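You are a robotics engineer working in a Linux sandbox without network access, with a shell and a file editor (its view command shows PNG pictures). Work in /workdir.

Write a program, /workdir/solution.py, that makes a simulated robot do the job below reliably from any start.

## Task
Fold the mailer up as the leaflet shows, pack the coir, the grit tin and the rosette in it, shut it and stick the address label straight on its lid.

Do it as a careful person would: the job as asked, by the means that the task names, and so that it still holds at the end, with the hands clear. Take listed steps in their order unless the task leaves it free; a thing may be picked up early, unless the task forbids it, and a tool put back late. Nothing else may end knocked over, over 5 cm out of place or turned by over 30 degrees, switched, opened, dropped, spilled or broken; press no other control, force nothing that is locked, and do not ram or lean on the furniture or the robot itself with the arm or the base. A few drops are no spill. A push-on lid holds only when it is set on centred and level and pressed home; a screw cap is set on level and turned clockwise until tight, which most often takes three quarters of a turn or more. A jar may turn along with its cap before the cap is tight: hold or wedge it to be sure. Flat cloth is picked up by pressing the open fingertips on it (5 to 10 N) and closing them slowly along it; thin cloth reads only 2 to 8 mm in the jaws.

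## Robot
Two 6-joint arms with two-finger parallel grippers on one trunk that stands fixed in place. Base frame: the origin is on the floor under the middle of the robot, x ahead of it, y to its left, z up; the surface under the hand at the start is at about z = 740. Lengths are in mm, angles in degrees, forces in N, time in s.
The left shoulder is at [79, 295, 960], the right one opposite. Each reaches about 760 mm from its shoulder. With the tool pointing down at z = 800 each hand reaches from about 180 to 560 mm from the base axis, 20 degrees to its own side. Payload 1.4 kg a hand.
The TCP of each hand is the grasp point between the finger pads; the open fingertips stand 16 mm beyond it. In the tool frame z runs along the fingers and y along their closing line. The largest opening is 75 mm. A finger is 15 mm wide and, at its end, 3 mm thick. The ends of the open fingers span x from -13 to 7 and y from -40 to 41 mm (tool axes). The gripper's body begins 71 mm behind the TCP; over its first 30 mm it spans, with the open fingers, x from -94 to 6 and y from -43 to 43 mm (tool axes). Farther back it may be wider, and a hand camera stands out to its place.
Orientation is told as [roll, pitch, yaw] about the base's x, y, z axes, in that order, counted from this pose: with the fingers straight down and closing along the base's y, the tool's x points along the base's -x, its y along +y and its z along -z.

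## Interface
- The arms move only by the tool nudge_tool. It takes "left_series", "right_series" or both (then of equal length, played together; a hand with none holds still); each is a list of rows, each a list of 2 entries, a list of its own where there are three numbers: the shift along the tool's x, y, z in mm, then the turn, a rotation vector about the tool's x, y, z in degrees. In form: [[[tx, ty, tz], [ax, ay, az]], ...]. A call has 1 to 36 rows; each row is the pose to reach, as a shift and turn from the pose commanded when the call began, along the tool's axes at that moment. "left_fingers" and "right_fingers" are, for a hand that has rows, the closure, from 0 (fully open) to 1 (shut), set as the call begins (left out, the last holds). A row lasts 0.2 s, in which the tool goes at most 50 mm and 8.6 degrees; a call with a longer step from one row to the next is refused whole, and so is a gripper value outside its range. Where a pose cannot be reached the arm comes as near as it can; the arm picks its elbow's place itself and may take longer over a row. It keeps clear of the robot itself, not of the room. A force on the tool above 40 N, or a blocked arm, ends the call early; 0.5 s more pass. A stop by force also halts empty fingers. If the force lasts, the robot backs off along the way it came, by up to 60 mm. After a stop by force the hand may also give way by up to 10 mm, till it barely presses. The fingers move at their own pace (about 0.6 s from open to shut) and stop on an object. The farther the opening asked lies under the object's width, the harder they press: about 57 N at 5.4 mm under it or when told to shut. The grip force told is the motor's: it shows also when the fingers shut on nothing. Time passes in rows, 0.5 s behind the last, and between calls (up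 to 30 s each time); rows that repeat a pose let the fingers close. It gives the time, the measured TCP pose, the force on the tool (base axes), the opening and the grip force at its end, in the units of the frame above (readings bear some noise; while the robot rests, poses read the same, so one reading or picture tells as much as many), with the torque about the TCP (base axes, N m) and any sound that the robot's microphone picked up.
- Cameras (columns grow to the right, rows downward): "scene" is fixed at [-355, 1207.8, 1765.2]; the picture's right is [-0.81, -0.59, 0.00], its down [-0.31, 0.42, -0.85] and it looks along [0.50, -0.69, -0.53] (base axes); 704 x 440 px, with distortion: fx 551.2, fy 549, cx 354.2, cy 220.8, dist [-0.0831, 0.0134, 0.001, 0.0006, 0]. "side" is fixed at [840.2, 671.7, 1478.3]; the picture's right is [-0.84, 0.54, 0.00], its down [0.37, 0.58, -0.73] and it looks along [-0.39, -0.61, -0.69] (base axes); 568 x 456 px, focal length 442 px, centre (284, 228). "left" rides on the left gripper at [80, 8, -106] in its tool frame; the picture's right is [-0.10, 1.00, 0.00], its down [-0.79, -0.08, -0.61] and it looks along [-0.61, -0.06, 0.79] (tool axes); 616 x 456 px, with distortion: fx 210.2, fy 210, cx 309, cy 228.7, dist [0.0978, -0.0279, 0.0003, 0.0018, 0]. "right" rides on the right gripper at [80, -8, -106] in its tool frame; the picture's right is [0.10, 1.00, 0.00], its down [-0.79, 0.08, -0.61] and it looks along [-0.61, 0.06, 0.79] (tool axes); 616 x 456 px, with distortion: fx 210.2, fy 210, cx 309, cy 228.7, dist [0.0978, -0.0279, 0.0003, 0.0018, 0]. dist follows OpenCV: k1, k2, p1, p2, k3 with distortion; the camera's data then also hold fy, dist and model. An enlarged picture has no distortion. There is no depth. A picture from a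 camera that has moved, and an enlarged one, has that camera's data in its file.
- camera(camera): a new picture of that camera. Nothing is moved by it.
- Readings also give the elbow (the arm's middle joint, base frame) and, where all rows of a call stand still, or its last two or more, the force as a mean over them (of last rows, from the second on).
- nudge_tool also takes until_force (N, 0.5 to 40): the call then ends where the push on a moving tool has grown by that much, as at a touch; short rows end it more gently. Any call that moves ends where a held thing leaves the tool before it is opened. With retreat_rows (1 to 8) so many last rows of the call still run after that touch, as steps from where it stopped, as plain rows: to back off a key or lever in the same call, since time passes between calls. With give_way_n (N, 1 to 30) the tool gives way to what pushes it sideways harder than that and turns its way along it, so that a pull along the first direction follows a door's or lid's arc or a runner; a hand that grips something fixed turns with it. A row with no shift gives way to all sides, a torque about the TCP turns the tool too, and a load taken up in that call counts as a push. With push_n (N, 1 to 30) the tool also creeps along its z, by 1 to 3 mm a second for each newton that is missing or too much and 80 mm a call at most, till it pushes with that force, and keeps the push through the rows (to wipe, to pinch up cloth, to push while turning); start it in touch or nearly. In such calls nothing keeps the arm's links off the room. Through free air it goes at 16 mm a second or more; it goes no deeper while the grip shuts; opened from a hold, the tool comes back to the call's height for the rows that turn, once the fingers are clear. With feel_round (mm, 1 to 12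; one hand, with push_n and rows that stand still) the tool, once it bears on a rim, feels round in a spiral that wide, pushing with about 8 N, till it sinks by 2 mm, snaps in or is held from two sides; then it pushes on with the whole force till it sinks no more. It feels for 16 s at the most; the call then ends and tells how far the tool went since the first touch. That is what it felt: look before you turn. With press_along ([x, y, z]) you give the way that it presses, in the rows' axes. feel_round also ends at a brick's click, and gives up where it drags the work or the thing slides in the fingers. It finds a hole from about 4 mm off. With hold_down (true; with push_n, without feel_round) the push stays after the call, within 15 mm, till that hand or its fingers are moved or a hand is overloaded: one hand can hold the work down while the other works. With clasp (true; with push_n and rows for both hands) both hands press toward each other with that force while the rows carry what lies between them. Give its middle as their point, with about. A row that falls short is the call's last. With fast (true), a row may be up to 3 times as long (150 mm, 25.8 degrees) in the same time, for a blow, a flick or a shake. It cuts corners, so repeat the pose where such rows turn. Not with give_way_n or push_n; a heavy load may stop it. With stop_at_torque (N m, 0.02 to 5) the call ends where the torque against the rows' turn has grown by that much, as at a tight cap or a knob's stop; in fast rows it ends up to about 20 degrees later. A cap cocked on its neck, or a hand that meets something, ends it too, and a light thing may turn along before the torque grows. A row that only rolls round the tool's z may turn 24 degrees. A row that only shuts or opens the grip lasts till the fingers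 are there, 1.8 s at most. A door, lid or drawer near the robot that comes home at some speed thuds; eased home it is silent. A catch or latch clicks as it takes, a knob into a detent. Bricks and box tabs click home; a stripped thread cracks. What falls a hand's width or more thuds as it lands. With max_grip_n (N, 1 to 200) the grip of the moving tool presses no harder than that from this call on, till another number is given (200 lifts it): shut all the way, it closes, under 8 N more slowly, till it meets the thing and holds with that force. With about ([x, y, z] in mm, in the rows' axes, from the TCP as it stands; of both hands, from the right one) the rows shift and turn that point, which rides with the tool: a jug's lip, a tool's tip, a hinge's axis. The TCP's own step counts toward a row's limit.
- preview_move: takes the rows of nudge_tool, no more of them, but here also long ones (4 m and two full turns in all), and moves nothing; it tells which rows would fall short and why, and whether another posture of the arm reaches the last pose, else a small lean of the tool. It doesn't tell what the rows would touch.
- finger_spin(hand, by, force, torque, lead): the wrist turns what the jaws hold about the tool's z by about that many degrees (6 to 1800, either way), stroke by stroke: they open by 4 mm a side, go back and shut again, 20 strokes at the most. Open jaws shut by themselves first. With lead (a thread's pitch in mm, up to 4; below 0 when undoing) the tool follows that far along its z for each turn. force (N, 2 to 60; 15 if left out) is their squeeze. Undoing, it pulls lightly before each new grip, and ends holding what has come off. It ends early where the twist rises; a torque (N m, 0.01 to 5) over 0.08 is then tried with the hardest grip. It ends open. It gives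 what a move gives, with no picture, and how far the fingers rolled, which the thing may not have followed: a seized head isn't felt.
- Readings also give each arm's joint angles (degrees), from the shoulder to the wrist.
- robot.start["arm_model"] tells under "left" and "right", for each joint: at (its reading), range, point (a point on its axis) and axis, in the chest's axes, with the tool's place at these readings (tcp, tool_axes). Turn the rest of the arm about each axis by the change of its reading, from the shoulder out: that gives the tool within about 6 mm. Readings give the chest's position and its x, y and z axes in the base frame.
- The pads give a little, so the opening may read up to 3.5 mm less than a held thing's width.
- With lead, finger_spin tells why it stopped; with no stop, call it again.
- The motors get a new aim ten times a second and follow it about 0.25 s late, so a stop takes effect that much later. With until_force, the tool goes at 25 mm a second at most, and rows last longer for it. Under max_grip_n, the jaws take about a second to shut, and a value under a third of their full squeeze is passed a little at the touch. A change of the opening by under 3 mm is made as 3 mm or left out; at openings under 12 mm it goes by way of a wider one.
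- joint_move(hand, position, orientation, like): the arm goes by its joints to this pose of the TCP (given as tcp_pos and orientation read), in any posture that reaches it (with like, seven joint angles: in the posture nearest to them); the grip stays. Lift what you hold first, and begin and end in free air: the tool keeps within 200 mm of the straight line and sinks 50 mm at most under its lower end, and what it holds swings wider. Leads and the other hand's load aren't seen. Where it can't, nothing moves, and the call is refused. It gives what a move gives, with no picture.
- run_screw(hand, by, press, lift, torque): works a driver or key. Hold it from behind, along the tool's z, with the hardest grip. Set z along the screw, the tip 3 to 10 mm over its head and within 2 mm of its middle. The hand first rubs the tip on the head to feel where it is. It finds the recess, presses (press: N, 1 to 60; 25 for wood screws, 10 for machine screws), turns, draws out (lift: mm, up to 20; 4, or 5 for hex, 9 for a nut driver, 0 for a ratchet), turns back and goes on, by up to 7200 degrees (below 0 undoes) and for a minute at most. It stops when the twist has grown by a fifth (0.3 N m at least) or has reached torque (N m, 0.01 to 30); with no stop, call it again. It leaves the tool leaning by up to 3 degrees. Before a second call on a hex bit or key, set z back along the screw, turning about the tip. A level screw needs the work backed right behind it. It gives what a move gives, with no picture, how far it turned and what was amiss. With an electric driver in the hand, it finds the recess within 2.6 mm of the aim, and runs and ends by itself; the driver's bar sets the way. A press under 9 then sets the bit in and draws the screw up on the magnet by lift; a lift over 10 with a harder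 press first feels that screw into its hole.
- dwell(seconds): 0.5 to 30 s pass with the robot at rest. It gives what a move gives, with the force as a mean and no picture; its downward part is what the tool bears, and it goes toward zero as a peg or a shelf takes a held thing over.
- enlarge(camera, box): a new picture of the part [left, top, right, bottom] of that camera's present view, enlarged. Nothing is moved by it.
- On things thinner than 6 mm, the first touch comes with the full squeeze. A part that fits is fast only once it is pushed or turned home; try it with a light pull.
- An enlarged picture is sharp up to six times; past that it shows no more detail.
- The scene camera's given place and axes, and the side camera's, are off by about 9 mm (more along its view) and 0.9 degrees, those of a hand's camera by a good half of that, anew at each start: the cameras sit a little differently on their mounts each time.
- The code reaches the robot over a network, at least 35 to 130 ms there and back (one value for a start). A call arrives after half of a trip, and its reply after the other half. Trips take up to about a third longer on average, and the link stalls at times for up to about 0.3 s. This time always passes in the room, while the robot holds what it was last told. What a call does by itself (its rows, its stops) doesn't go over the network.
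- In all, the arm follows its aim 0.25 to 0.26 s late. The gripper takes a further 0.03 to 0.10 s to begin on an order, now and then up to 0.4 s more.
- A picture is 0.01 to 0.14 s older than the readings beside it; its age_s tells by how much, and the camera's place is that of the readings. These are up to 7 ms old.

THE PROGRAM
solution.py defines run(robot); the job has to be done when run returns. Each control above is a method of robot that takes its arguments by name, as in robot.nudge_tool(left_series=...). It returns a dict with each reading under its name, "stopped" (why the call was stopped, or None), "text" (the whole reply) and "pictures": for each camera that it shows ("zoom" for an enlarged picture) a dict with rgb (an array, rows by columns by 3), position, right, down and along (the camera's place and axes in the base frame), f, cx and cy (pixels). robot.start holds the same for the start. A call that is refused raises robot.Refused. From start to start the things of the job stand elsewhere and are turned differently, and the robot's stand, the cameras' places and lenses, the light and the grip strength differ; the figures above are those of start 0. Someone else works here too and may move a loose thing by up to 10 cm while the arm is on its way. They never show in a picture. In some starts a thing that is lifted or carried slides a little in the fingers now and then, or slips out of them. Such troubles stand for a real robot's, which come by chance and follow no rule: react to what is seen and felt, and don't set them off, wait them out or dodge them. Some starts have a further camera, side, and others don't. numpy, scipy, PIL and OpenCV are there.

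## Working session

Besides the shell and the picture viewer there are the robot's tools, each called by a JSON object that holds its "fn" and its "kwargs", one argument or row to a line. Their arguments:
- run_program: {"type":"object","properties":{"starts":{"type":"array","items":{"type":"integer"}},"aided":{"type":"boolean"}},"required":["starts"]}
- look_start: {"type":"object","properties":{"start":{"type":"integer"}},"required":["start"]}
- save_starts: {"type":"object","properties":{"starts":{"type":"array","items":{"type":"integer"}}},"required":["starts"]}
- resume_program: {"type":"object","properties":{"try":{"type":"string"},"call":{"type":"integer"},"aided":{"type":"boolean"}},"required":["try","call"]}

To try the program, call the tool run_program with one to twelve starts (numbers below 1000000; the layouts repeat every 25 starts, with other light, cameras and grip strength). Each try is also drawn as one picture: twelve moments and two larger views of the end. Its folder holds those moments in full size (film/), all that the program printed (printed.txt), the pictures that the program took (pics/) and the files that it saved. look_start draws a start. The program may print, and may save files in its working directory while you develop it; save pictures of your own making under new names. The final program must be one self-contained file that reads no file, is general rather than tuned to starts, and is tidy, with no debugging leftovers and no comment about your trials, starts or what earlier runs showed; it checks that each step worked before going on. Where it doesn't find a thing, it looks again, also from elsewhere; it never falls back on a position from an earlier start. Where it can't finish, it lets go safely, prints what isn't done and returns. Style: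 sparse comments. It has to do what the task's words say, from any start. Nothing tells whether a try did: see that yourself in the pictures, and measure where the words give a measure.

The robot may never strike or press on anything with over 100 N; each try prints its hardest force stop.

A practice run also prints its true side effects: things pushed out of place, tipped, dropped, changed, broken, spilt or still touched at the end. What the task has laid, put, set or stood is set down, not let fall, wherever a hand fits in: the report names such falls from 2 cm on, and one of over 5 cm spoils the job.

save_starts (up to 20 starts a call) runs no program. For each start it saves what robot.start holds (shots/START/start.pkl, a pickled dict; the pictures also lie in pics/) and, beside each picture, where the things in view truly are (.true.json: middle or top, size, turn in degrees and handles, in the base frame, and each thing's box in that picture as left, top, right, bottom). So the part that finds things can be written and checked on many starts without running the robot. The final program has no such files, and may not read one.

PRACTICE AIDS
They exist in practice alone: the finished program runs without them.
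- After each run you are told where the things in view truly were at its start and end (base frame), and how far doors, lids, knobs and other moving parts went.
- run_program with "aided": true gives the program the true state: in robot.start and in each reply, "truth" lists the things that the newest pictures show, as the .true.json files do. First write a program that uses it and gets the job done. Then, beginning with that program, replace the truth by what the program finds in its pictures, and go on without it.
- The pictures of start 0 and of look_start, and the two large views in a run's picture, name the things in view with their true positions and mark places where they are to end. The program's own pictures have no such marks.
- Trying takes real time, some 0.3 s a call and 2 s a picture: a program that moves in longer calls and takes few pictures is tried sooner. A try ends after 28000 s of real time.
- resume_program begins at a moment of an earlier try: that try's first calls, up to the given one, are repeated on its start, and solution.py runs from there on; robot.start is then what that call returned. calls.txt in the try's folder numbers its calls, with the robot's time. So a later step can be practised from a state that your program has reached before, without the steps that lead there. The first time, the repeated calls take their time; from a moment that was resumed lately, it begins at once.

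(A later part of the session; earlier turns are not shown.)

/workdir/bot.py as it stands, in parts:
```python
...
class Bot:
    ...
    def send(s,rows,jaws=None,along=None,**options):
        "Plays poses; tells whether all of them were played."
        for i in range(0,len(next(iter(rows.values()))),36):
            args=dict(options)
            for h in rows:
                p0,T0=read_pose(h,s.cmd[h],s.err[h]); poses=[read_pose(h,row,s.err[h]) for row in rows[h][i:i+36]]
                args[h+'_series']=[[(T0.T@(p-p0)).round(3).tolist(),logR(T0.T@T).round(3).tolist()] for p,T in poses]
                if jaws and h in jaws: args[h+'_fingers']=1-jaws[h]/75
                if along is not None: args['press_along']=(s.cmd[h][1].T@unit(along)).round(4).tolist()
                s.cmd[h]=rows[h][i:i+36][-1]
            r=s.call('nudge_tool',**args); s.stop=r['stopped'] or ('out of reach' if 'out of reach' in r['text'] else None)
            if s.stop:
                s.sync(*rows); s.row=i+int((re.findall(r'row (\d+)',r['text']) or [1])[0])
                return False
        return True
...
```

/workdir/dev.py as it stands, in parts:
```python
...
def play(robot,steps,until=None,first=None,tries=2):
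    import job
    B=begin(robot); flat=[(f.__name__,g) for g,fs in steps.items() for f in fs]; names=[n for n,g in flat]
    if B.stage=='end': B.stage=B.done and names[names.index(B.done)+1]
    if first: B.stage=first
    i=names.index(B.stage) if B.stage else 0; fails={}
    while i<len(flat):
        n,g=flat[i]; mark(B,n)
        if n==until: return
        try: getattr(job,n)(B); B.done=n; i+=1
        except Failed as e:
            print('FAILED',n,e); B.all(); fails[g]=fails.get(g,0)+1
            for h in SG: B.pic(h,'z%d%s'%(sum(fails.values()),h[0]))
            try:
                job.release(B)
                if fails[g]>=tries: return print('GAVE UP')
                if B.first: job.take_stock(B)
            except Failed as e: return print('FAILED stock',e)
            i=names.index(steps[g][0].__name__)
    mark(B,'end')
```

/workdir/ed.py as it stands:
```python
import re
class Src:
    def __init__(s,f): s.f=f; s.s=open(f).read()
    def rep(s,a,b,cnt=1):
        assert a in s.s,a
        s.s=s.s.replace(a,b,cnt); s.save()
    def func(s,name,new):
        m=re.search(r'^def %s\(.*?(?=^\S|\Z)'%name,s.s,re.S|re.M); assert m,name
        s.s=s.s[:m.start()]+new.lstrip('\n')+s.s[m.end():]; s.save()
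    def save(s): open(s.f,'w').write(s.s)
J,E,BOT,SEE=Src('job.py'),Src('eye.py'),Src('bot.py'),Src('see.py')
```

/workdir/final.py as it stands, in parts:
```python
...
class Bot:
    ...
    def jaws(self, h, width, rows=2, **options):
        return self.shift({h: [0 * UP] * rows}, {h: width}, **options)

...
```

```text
truly, at the start (base frame, mm): mailer middle [385.0, 26.0, 741.0], turned -52.0 degrees; coir middle [550.0, 373.0, 760.0], turned -93.0 degrees; mailer inside top [388.0, 28.0, 743.0], turned -52.0 degrees; grit tin middle [465.0, 378.0, 760.0], turned -93.0 degrees; rosette middle [382.0, 385.0, 766.0], turned -93.0 degrees; address label middle [439.0, -302.0, 815.0], turned -67.0 degrees; label feeder middle [473.0, -288.0, 777.0], turned -67.0 degrees; mailer right front ear middle [389.0, -135.0, 741.0], turned to -0.0 degrees (shut 90.0, open 0.0); goods board middle [465.0, 378.0, 744.0], turned -93.0 degrees; mailer right inner wall middle [517.0, -141.0, 741.0], turned to 0.0 degrees (shut 90.0, open 0.0); mailer right wall top middle [494.0, -112.0, 741.0], turned to 0.0 degrees (shut 90.0, open 0.0); mailer right outer wall middle [471.0, -82.0, 741.0], turned to 0.0 degrees (shut 90.0, open 0.0); mailer front wall middle [308.0, -35.0, 741.0], turned to 0.0 degrees (shut 90.0, open 0.0)
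truly, at the end (base frame, mm): mailer middle [397.0, -15.0, 743.0], turned -98.0 degrees; coir middle [550.0, 373.0, 760.0], turned -93.0 degrees; grit tin middle [465.0, 378.0, 760.0], turned -93.0 degrees; rosette middle [382.0, 385.0, 766.0], turned -93.0 degrees; address label middle [406.0, -330.0, 815.0], turned -36.0 degrees; mailer right inner wall middle [383.0, -111.0, 780.0], turned to 98.7 degrees (shut 90.0, open 0.0); mailer right outer wall middle [382.0, -117.0, 778.0], turned to 90.3 degrees (shut 90.0, open 0.0); mailer right front ear middle [348.0, -109.0, 777.0], turned to 89.9 degrees (shut 90.0, open 0.0); mailer right wall top middle [383.0, -113.0, 813.0], turned to 81.6 degrees (shut 90.0, open 0.0); mailer left outer wall middle [414.0, 97.0, 775.0], turned to 73.1 degrees (shut 90.0, open 0.0); mailer left front ear middle [377.0, 88.0, 775.0], turned to 92.2 degrees (shut 90.0, open 0.0); mailer right back ear middle [417.0, -119.0, 777.0], turned to 89.9 degrees (shut 90.0, open 0.0); mailer left inner wall middle [411.0, 77.0, 829.0], turned to 68.1 degrees (shut 90.0, open 0.0); mailer left wall top middle [416.0, 107.0, 811.0], turned to 14.2 degrees (shut 90.0, open 0.0); mailer left back ear middle [447.0, 78.0, 775.0], turned to 91.5 degrees (shut 90.0, open 0.0); mailer front wall middle [334.0, -6.0, 777.0], turned to 90.2 degrees (shut 90.0, open 0.0)
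truly, parts that move: mailer right front ear turns from 90 (shut) to 0 (open) degrees: -0 at the start, -2.3 to 162.6 on the way, 89.9 at the end; mailer right inner wall turns from 90 (shut) to 0 (open) degrees: 0 at the start, 0 to 109.7 on the way, 98.7 at the end; mailer right wall top turns from 90 (shut) to 0 (open) degrees: 0 at the start, 0 to 97.1 on the way, 81.6 at the end; mailer right outer wall turns from 90 (shut) to 0 (open) degrees: 0 at the start, -0.1 to 90.4 on the way, 90.3 at the end; mailer front wall turns from 90 (shut) to 0 (open) degrees: 0 at the start, 0 to 90.2 on the way, 90.2 at the end; mailer left inner wall turns from 90 (shut) to 0 (open) degrees: 0 at the start, -0.5 to 121.6 on the way, 68.1 at the end; mailer left wall top turns from 90 (shut) to 0 (open) degrees: 0 at the start, -6.2 to 99.3 on the way, 14.2 at the end; mailer left back ear turns from 90 (shut) to 0 (open) degrees: 0 at the start, -78.7 to 172 on the way, 91.5 at the end
Traceback (most recent call last):
  File "solution.py", line 4, in run
    def run(robot): play(robot,STEPS)
                    ~~~~^^^^^^^^^^^^^
  File "/workdir/dev.py", line 125, in play
    try: getattr(job,n)(B); B.done=n; i+=1
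         ~~~~~~~~~~~~~~^^^
  File "/workdir/job.py", line 307, in second_side
    tow(B,o,spot(B,385,lambda M:side_poses(M,h)+[(o,side_grip(M,o,30))])); lock_side(B,h)
                                                                           ~~~~~~~~~^^^^^
  File "/workdir/job.py", line 296, in lock_side
    roll(B,h); width=seat(B,h,clicks)
                     ~~~~^^^^^^^^^^^^
  File "/workdir/job.py", line 270, in seat
    B.jaws(h,max(30,width+12)); B.leave(h,[S(50),side_pose(M,h,100,100)])
    ~~~~~~^^^^^^^^^^^^^^^^^^^^
  File "/workdir/bot.py", line 146, in jaws
    def jaws(s,h,width,rows=2,**options): return s.shift({h:[0*UP]*rows},{h:width},**options)
                                                 ~~~~~~~^^^^^^^^^^^^^^^^^^^^^^^^^^^^^^^^^^^^^
  File "/workdir/bot.py", line 145, in shift
    return s.send({h:[(s.cmd[h][0]+d,s.cmd[h][1]) for d in ds] for h,ds in ways.items()},jaws,**options)
           ~~~~~~^^^^^^^^^^^^^^^^^^^^^^^^^^^^^^^^^^^^^^^^^^^^^^^^^^^^^^^^^^^^^^^^^^^^^^^^^^^^^^^^^^^^^^^
  File "/workdir/bot.py", line 106, in send
    r=s.call('nudge_tool',**args); s.stop=r['stopped'] or ('out of reach' if 'out of reach' in r['text'] else None)
  File "/workdir/dev.py", line 31, in call
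    s.n+=1; r=super().call(name,**kw); s.note(r)
              ~~~~~~~~~~~~^^^^^^^^^^^
  File "/workdir/bot.py", line 75, in call
    r=getattr(s.robot,name)(**kw)
Refused: -0.02400000000000002 is not a number from 0 to 1

start 45: the program crashed; ended at 525 s after 299 calls; force stops 0; side effects: parcel right inner is still touched; parcel left side is still touched; parcel left inner is still touched; picture: runs/176_start45/film.png
truly, at the start (base frame, mm): mailer middle [431.0, -41.0, 741.0], turned -102.0 degrees; coir middle [516.0, 445.0, 760.0], turned -12.0 degrees; mailer inside top [435.0, -42.0, 743.0], turned -102.0 degrees; grit tin middle [498.0, 362.0, 760.0], turned -12.0 degrees; rosette middle [479.0, 280.0, 766.0], turned -12.0 degrees; address label middle [507.0, -331.0, 815.0], turned -118.0 degrees; mailer right front ear middle [310.0, -148.0, 741.0], turned to -0.0 degrees (shut 90.0, open 0.0); mailer front wall middle [335.0, -21.0, 741.0], turned to 0.0 degrees (shut 90.0, open 0.0); mailer left inner wall middle [475.0, 167.0, 741.0], turned to 0.0 degrees (shut 90.0, open 0.0); mailer right outer wall middle [403.0, -176.0, 741.0], turned to 0.0 degrees (shut 90.0, open 0.0); mailer left front ear middle [362.0, 105.0, 741.0], turned to -0.0 degrees (shut 90.0, open 0.0); mailer left wall top middle [467.0, 131.0, 741.0], turned to 0.0 degrees (shut 90.0, open 0.0); mailer right wall top middle [395.0, -214.0, 741.0], turned to 0.0 degrees (shut 90.0, open 0.0); mailer left outer wall middle [459.0, 94.0, 741.0], turned to 0.0 degrees (shut 90.0, open 0.0); mailer right inner wall middle [388.0, -250.0, 741.0], turned to 0.0 degrees (shut 90.0, open 0.0); goods board middle [498.0, 362.0, 744.0], turned -12.0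 degrees
truly, at the end (base frame, mm): mailer middle [404.0, 8.0, 744.0], turned -86.0 degrees; coir middle [516.0, 445.0, 760.0], turned -12.0 degrees; mailer inside top [408.0, 8.0, 745.0], turned -86.0 degrees; grit tin middle [498.0, 362.0, 760.0], turned -12.0 degrees; rosette middle [479.0, 281.0, 766.0], turned -12.0 degrees; address label middle [507.0, -331.0, 815.0], turned -118.0 degrees; mailer left inner wall middle [398.0, 104.0, 780.0], turned to 97.0 degrees (shut 90.0, open 0.0); mailer left outer wall middle [398.0, 111.0, 779.0], turned to 90.0 degrees (shut 90.0, open 0.0); mailer right outer wall middle [414.0, -119.0, 769.0], turned to 46.3 degrees (shut 90.0, open 0.0); mailer left front ear middle [364.0, 105.0, 778.0], turned to 89.6 degrees (shut 90.0, open 0.0); mailer left wall top middle [399.0, 107.0, 813.0], turned to 83.4 degrees (shut 90.0, open 0.0); mailer right back ear middle [447.0, -89.0, 776.0], turned to 91.9 degrees (shut 90.0, open 0.0); mailer right inner wall middle [415.0, -111.0, 809.0], turned to 87.6 degrees (shut 90.0, open 0.0); mailer right wall top middle [417.0, -144.0, 797.0], turned to 31.8 degrees (shut 90.0, open 0.0); mailer left back ear middle [433.0, 110.0, 776.0], turned to 89.6 degrees (shut 90.0, open 0.0); mailer right front ear middle [378.0, -93.0, 778.0], turned to 92.3 degrees (shut 90.0, open 0.0)
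truly, parts that move: mailer right front ear turns from 90 (shut) to 0 (open) degrees: -0 at the start, -0 to 172 on the way, 92.3 at the end; mailer front wall turns from 90 (shut) to 0 (open) degrees: 0 at the start, 0 to 90.1 on the way, 87 at the end; mailer left inner wall turns from 90 (shut) to 0 (open) degrees: 0 at the start, -0.8 to 110 on the way, 97 at the end; mailer right outer wall turns from 90 (shut) to 0 (open) degrees: 0 at the start, -0.2 to 90.4 on the way, 46.3 at the end; mailer left front ear turns from 90 (shut) to 0 (open) degrees: -0 at the start, -0.2 to 172 on the way, 89.6 at the end; mailer left wall top turns from 90 (shut) to 0 (open) degrees: 0 at the start, -0.7 to 99 on the way, 83.4 at the end; mailer right wall top turns from 90 (shut) to 0 (open) degrees: 0 at the start, -7.8 to 98.2 on the way, 31.8 at the end; mailer left outer wall turns from 90 (shut) to 0 (open) degrees: 0 at the start, 0 to 90.4 on the way, 90 at the end
Traceback (most recent call last):
  File "solution.py", line 4, in run
    def run(robot): play(robot,STEPS)
                    ~~~~^^^^^^^^^^^^^
  File "/workdir/dev.py", line 125, in play
    try: getattr(job,n)(B); B.done=n; i+=1
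         ~~~~~~~~~~~~~~^^^
  File "/workdir/job.py", line 307, in second_side
    tow(B,o,spot(B,385,lambda M:side_poses(M,h)+[(o,side_grip(M,o,30))])); lock_side(B,h)
                                                                           ~~~~~~~~~^^^^^
  File "/workdir/job.py", line 296, in lock_side
    roll(B,h); width=seat(B,h,clicks)
                     ~~~~^^^^^^^^^^^^
  File "/workdir/job.py", line 270, in seat
    B.jaws(h,max(30,width+12)); B.leave(h,[S(50),side_pose(M,h,100,100)])
    ~~~~~~^^^^^^^^^^^^^^^^^^^^
  File "/workdir/bot.py", line 146, in jaws
    def jaws(s,h,width,rows=2,**options): return s.shift({h:[0*UP]*rows},{h:width},**options)
                                                 ~~~~~~~^^^^^^^^^^^^^^^^^^^^^^^^^^^^^^^^^^^^^
  File "/workdir/bot.py", line 145, in shift
    return s.send({h:[(s.cmd[h][0]+d,s.cmd[h][1]) for d in ds] for h,ds in ways.items()},jaws,**options)
           ~~~~~~^^^^^^^^^^^^^^^^^^^^^^^^^^^^^^^^^^^^^^^^^^^^^^^^^^^^^^^^^^^^^^^^^^^^^^^^^^^^^^^^^^^^^^^
  File "/workdir/bot.py", line 106, in send
    r=s.call('nudge_tool',**args); s.stop=r['stopped'] or ('out of reach' if 'out of reach' in r['text'] else None)
  File "/workdir/dev.py", line 31, in call
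    s.n+=1; r=super().call(name,**kw); s.note(r)
              ~~~~~~~~~~~~^^^^^^^^^^^
  File "/workdir/bot.py", line 75, in call
    r=getattr(s.robot,name)(**kw)
Refused: -0.021333333333333204 is not a number from 0 to 1

start 49: the program ran to its end; ended at 959 s after 538 calls; force stops 0; side effects: parcel left dust is still touched; picture: runs/176_start49/film.png
truly, at the start (base frame, mm): mailer middle [422.0, -97.0, 741.0], turned -59.0 degrees; coir middle [708.0, 210.0, 760.0], turned -103.0 degrees; mailer inside top [425.0, -95.0, 743.0], turned -59.0 degrees; grit tin middle [625.0, 229.0, 760.0], turned -103.0 degrees; rosette middle [544.0, 249.0, 766.0], turned -103.0 degrees; address label middle [450.0, -422.0, 815.0], turned -84.0 degrees; mailer front wall middle [338.0, -148.0, 741.0], turned to 0.0 degrees (shut 90.0, open 0.0); mailer left front ear middle [272.0, -38.0, 741.0], turned to -0.0 degrees (shut 90.0, open 0.0); mailer right front ear middle [405.0, -258.0, 741.0], turned to -0.0 degrees (shut 90.0, open 0.0); mailer left inner wall middle [311.0, 85.0, 741.0], turned to 0.0 degrees (shut 90.0, open 0.0); mailer left outer wall middle [350.0, 21.0, 741.0], turned to 0.0 degrees (shut 90.0, open 0.0); mailer left wall top middle [331.0, 53.0, 741.0], turned to 0.0 degrees (shut 90.0, open 0.0); mailer right outer wall middle [493.0, -215.0, 741.0], turned to 0.0 degrees (shut 90.0, open 0.0); mailer back wall middle [506.0, -46.0, 741.0], turned to -0.0 degrees (shut 90.0, open 0.0); mailer left back ear middle [438.0, 63.0, 741.0], turned to 0.0 degrees (shut 90.0, open 0.0); mailer right wall top middle [513.0, -248.0, 741.0], turned to 0.0 degrees (shut 90.0, open 0.0)
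truly, at the end (base frame, mm): mailer middle [349.0, -297.0, 741.0], turned -38.0 degrees; coir middle [709.0, 210.0, 760.0], turned -102.0 degrees; mailer inside top [351.0, -294.0, 743.0], turned -38.0 degrees; grit tin middle [660.0, 209.0, 760.0], turned -92.0 degrees; rosette middle [544.0, 249.0, 766.0], turned -103.0 degrees; address label middle [450.0, -423.0, 815.0], turned -84.0 degrees; mailer left lid wing middle [291.0, -181.0, 873.0], turned to -2.0 degrees (shut 90.0, open 0.0); mailer left wall top middle [270.0, -235.0, 811.0], turned to 77.5 degrees (shut 90.0, open 0.0); mailer left back ear middle [292.0, -208.0, 774.0], turned to 89.6 degrees (shut 90.0, open 0.0); mailer left outer wall middle [268.0, -233.0, 776.0], turned to 89.7 degrees (shut 90.0, open 0.0); mailer left inner wall middle [273.0, -237.0, 778.0], turned to 101.7 degrees (shut 90.0, open 0.0); mailer lid middle [383.0, -255.0, 872.0], turned to 6.3 degrees (shut 90.0, open 0.0); mailer left front ear middle [248.0, -263.0, 775.0], turned to 89.6 degrees (shut 90.0, open 0.0); mailer back wall middle [388.0, -248.0, 776.0], turned to 91.1 degrees (shut 90.0, open 0.0); mailer tuck flap middle [376.0, -264.0, 965.0], turned to -1.2 degrees (shut 90.0, open 0.0); mailer front wall middle [309.0, -348.0, 776.0], turned to 89.5 degrees (shut 90.0, open 0.0)
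truly, parts that move: mailer front wall turns from 90 (shut) to 0 (open) degrees: 0 at the start, 0 to 90.3 on the way, 89.5 at the end; mailer left front ear turns from 90 (shut) to 0 (open) degrees: -0 at the start, -0 to 165.7 on the way, 89.6 at the end; mailer right front ear turns from 90 (shut) to 0 (open) degrees: -0 at the start, -0 to 172 on the way, 89.6 at the end; mailer left inner wall turns from 90 (shut) to 0 (open) degrees: 0 at the start, -0.6 to 111.9 on the way, 101.7 at the end; mailer left outer wall turns from 90 (shut) to 0 (open) degrees: 0 at the start, -0.1 to 90.4 on the way, 89.7 at the end; mailer left wall top turns from 90 (shut) to 0 (open) degrees: 0 at the start, -0.4 to 81 on the way, 77.5 at the end; mailer right outer wall turns from 90 (shut) to 0 (open) degrees: 0 at the start, -0.2 to 90.4 on the way, 89.7 at the end; mailer back wall turns from 90 (shut) to 0 (open) degrees: -0 at the start, -0.1 to 162.7 on the way, 91.1 at the end
```

```bash
cd /workdir; cat > /tmp/e6.py <<'EOF'
from ed import *
D=Src('dev.py')
D.rep("        except Failed as e:\n            print('FAILED',n,e);","        except Exception as e:\n            if not isinstance(e,Failed): print('CRASH',traceback.format_exc()[-700:])\n            print('FAILED',n,e);")
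D.rep("except Failed as e: return print('FAILED stock',e)","except Exception as e: return print('FAILED stock',e)")
BOT.rep("args[h+'_fingers']=1-jaws[h]/75","args[h+'_fingers']=max(0,1-jaws[h]/75)")
EOF
python3 /tmp/e6.py; W=140 ./sg 176_start25 first_side | sed -n '10,42p'; W=140 ./sg 176_start45 second_side | grep -A30 "roll" | head -24
```

```text
204 raise_side:246 go L 4 94 17 F -2 4 4 w2.2 R -21 109 62 F 1 4 -5 w0 Rfe=90 Rout=89 Rtop=0 Rinn=-0 y=139
205 raise_side:247 go R -19 106 107 F 0 1 -5 w0 Rtop=4 Rinn=3 y=135
206 roll:252 go R -19 130 86 F -1 1 4 w74.8 Rtop=8 Rinn=6
207 roll:252 go R -20 104 70 F -3 6 5 w74.8 Rtop=47 Rinn=10
208 roll:255 go R -17 88 40 F -2 3 5 w75 Rtop=94
209 roll:257 insi R -16 82 41 F 0 2 -1 w60.1 Rinn=18 y=138
210 roll:257 insi R -13 81 29 F -3 5 5 w52.2 Rtop=96 Rinn=38
211 roll:257 insi R -13 81 17 F -2 5 3 w45.8 Rinn=52 y=136
212 roll:257 insi R -11 89 18 F 2 -3 -3 w30.1 Rinn=66 x=354 y=133 yaw=-0
213 roll:257 insi R -12 96 23 F 3 -5 -4 w16.1 Rtop=72 Rinn=101 y=131 !! row 3 (right hand): the held thing left the tool
214 roll:257 insi R -16 97 26 F 3 -5 -3 w19.1 Lbe=91
215 seat:263 go R 23 98 26 F -1 1 2 w19.1 Lfe=90 x=356
216 seat:263 sett R 24 99 24 F -3 5 2 w19.1
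217 seat:263 jaws R 23 99 24 F -2 2 3 w15.8 yaw=2
218 seat:265 go R 24 100 20 F -7 6 21 w16.1
219 seat:267 shif R 25 100 20 F -8 4 27 w16.1
220 seat:267 shif R 25 99 20 F -8 4 27 w16.1
221 seat:268 jaws R 26 95 24 F -1 0 0 w22.1 Rbe=90 Rinn=95
222 seat:263 go R 26 97 21 F -7 3 14 w22.1 Rtop=81 Rinn=87
223 seat:263 sett R 26 96 22 F 2 -5 7 w21.8
224 seat:263 sett R 24 97 22 F 5 -7 0 w21.8
225 seat:263 jaws R 25 97 23 F 3 -6 1 w19.8 Rtop=79 Rinn=90 y=128
226 seat:268 jaws R 24 97 23 F 3 -5 3 w25.6 Rinn=92
227 seat:270 jaws R 23 99 22 F -1 0 3 w31.6 Rinn=87
228 seat:270 leav R -12 100 95 F 0 0 -3 w31.6 Rfe=86 Rout=52 Rtop=54 Rinn=59 x=352 yaw=-0
229 approach:72 trav R -59 210 172 F 5 -3 0 w31.6
230 lock_side:299 LOOK R q0.45 err -3 0 r-0.1 t0 Rout=52/52? Rtop=42/54 Rinn=70/59
231 approach:72 trav R -21 171 135 F 0 0 3 w75
232 approach:72 trav R -19 166 134 F -5 4 1 w75
233 roll:254 LOOK R q0.48 err -2 1 r-0.1 t0 Rtop=42/54 Rinn=70/59
234 roll:254 go R -19 86 57 F -3 6 3 w75 Rout=72 y=131
235 roll:255 go R -21 93 35 F 0 -1 4 w75 Rout=48 Rinn=62
236 roll:257 insi R -22 86 35 F 3 -1 -4 w63 Lfe=92 Rfe=96 Rout=57 Rtop=5 Rinn=112
268 roll:252 go R -16 133 86 F 0 0 4 w75 Rtop=5 Rinn=4
269 roll:252 go R -18 107 74 F 0 5 4 w74.9 Rtop=37 Rinn=11 y=6
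270 roll:255 go R -17 90 42 F -2 3 5 w75 Rtop=92
271 roll:257 insi R -15 83 43 F -1 1 -1 w60.2 Rtop=98
272 roll:257 insi R -11 81 30 F -4 3 5 w52.2 Rinn=34
273 roll:257 insi R -9 82 18 F -3 3 3 w45.8 Rinn=49
274 roll:257 insi R -10 91 20 F 4 -4 -4 w30.6 Rinn=62 x=385 y=2
275 roll:257 insi R -10 95 26 F 4 -4 -5 w18.9 Rtop=77 Rinn=93 y=-1 tilt=2
276 seat:263 go R -8 99 22 F -5 -2 9 w18.9 x=407 y=5 yaw=5
277 seat:263 sett R -8 99 24 F -8 -3 5 w18.9 Linn=98 x=415 y=3 tilt=4
278 seat:263 sett R -9 100 24 F -9 -2 5 w18.9 yaw=7
279 seat:263 jaws R -10 99 24 F -8 -2 5 w18.7
280 seat:268 jaws R 21 101 27 F -3 -2 3 w24.8 x=398 y=-2 yaw=3 tilt=1
281 seat:270 jaws R 23 103 27 F -3 -1 3 w30.9
282 seat:270 leav R -1 99 101 F 1 -1 -3 w30.7 Rout=51 Rtop=57 Rinn=55 x=388 y=0 yaw=1
283 approach:72 trav R -56 217 170 F 0 0 -3 w30.7
284 lock_side:299 LOOK R q0.54 err 0 -1 r-0.4 t0 Lbe=83/90 Linn=92/98 Rout=51/51? Rtop=42/57 Rinn=68/55?
285 approach:72 trav R -13 168 137 F -1 0 3 w75
286 roll:254 LOOK R q0.53 err 1 0 r-0.5 t0 Lbe=83/90 Rtop=42/57 Rinn=68/55
287 roll:254 go R -13 87 59 F -4 4 3 w75 Rout=72 y=3
288 roll:255 go R -8 90 42 F 1 0 5 w75 Rout=58 Rtop=59
289 roll:257 insi R -9 90 44 F 0 5 1 w63.8 Rbe=94 Rout=63 Rtop=6 Rinn=111 x=390 y=10
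290 roll:257 insi R -9 86 38 F -7 13 19 w61.6 Ltop=85 Linn=96 Rfe=119 Rbe=125 Rout=68 Rtop=-8 Rinn=123 x=393 y=16 yaw=4
291 roll:257 insi R -10 82 32 F -16 25 21 w63.8 Rfe=142 Rbe=92 Rout=79 Rtop=-2 Rinn=114 x=400 y=31 yaw=6
```

```bash
cd /workdir && ls && wc -l kin.py see.py bot.py eye.py job.py dev.py && cat bs sg
```

```text
__pycache__
bot.py
bs
build.py
cat.py
chk.py
ck
core.py
crop.py
dev.py
dry.py
ed.py
eye.py
final.py
hits.py
job.py
job_bak.py
job_old.py
keep
kin.py
lg
lib0.py
lint.py
model.py
pics
plotlay.py
runs
see.py
sg
shots
solution.py
solution_play.py
start0
steps.py
t1.py
t10.py
t11.py
t12.py
t13.py
t14.py
t15.py
t16.py
t17.py
t18.py
t19.py
t2.py
t20.py
t21.py
t22.py
t3.py
t4.py
t5.py
t6.py
t7.py
t8.py
t9.py
v
vis.py
xl.py
   55 kin.py
  248 see.py
  185 bot.py
  106 eye.py
  527 job.py
  136 dev.py
 1257 total
#!/bin/bash
n=${1:-$(ls /workdir/runs | tail -1 | cut -c1-3)}
for d in /workdir/runs/${n}_*; do echo "## $(basename $d) $(grep '^==' $d/log.txt | tail -1) stops:$(grep -c 'passed its limit' $d/log.txt) short:$(grep -c 'short by' $d/log.txt)"; grep -A1 "FAILED" $d/log.txt | cut -c1-330; grep -A30 Traceback $d/printed.txt | tail -4; done
#!/bin/bash
# sg run_start from [to]
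sed -n "/== $2/,/== ${3:-zzz}/p" /workdir/runs/$(ls /workdir/runs | grep "^$1\$")/log.txt | sed 's/(1 is at the shoulder)//; s/(the readings are from after.*//; s/; the commanded pose is now.*//; s/the force on the tool passed its limit/FORCE/; s/stopped in row/row/' | cut -c1-${W:-170}
```

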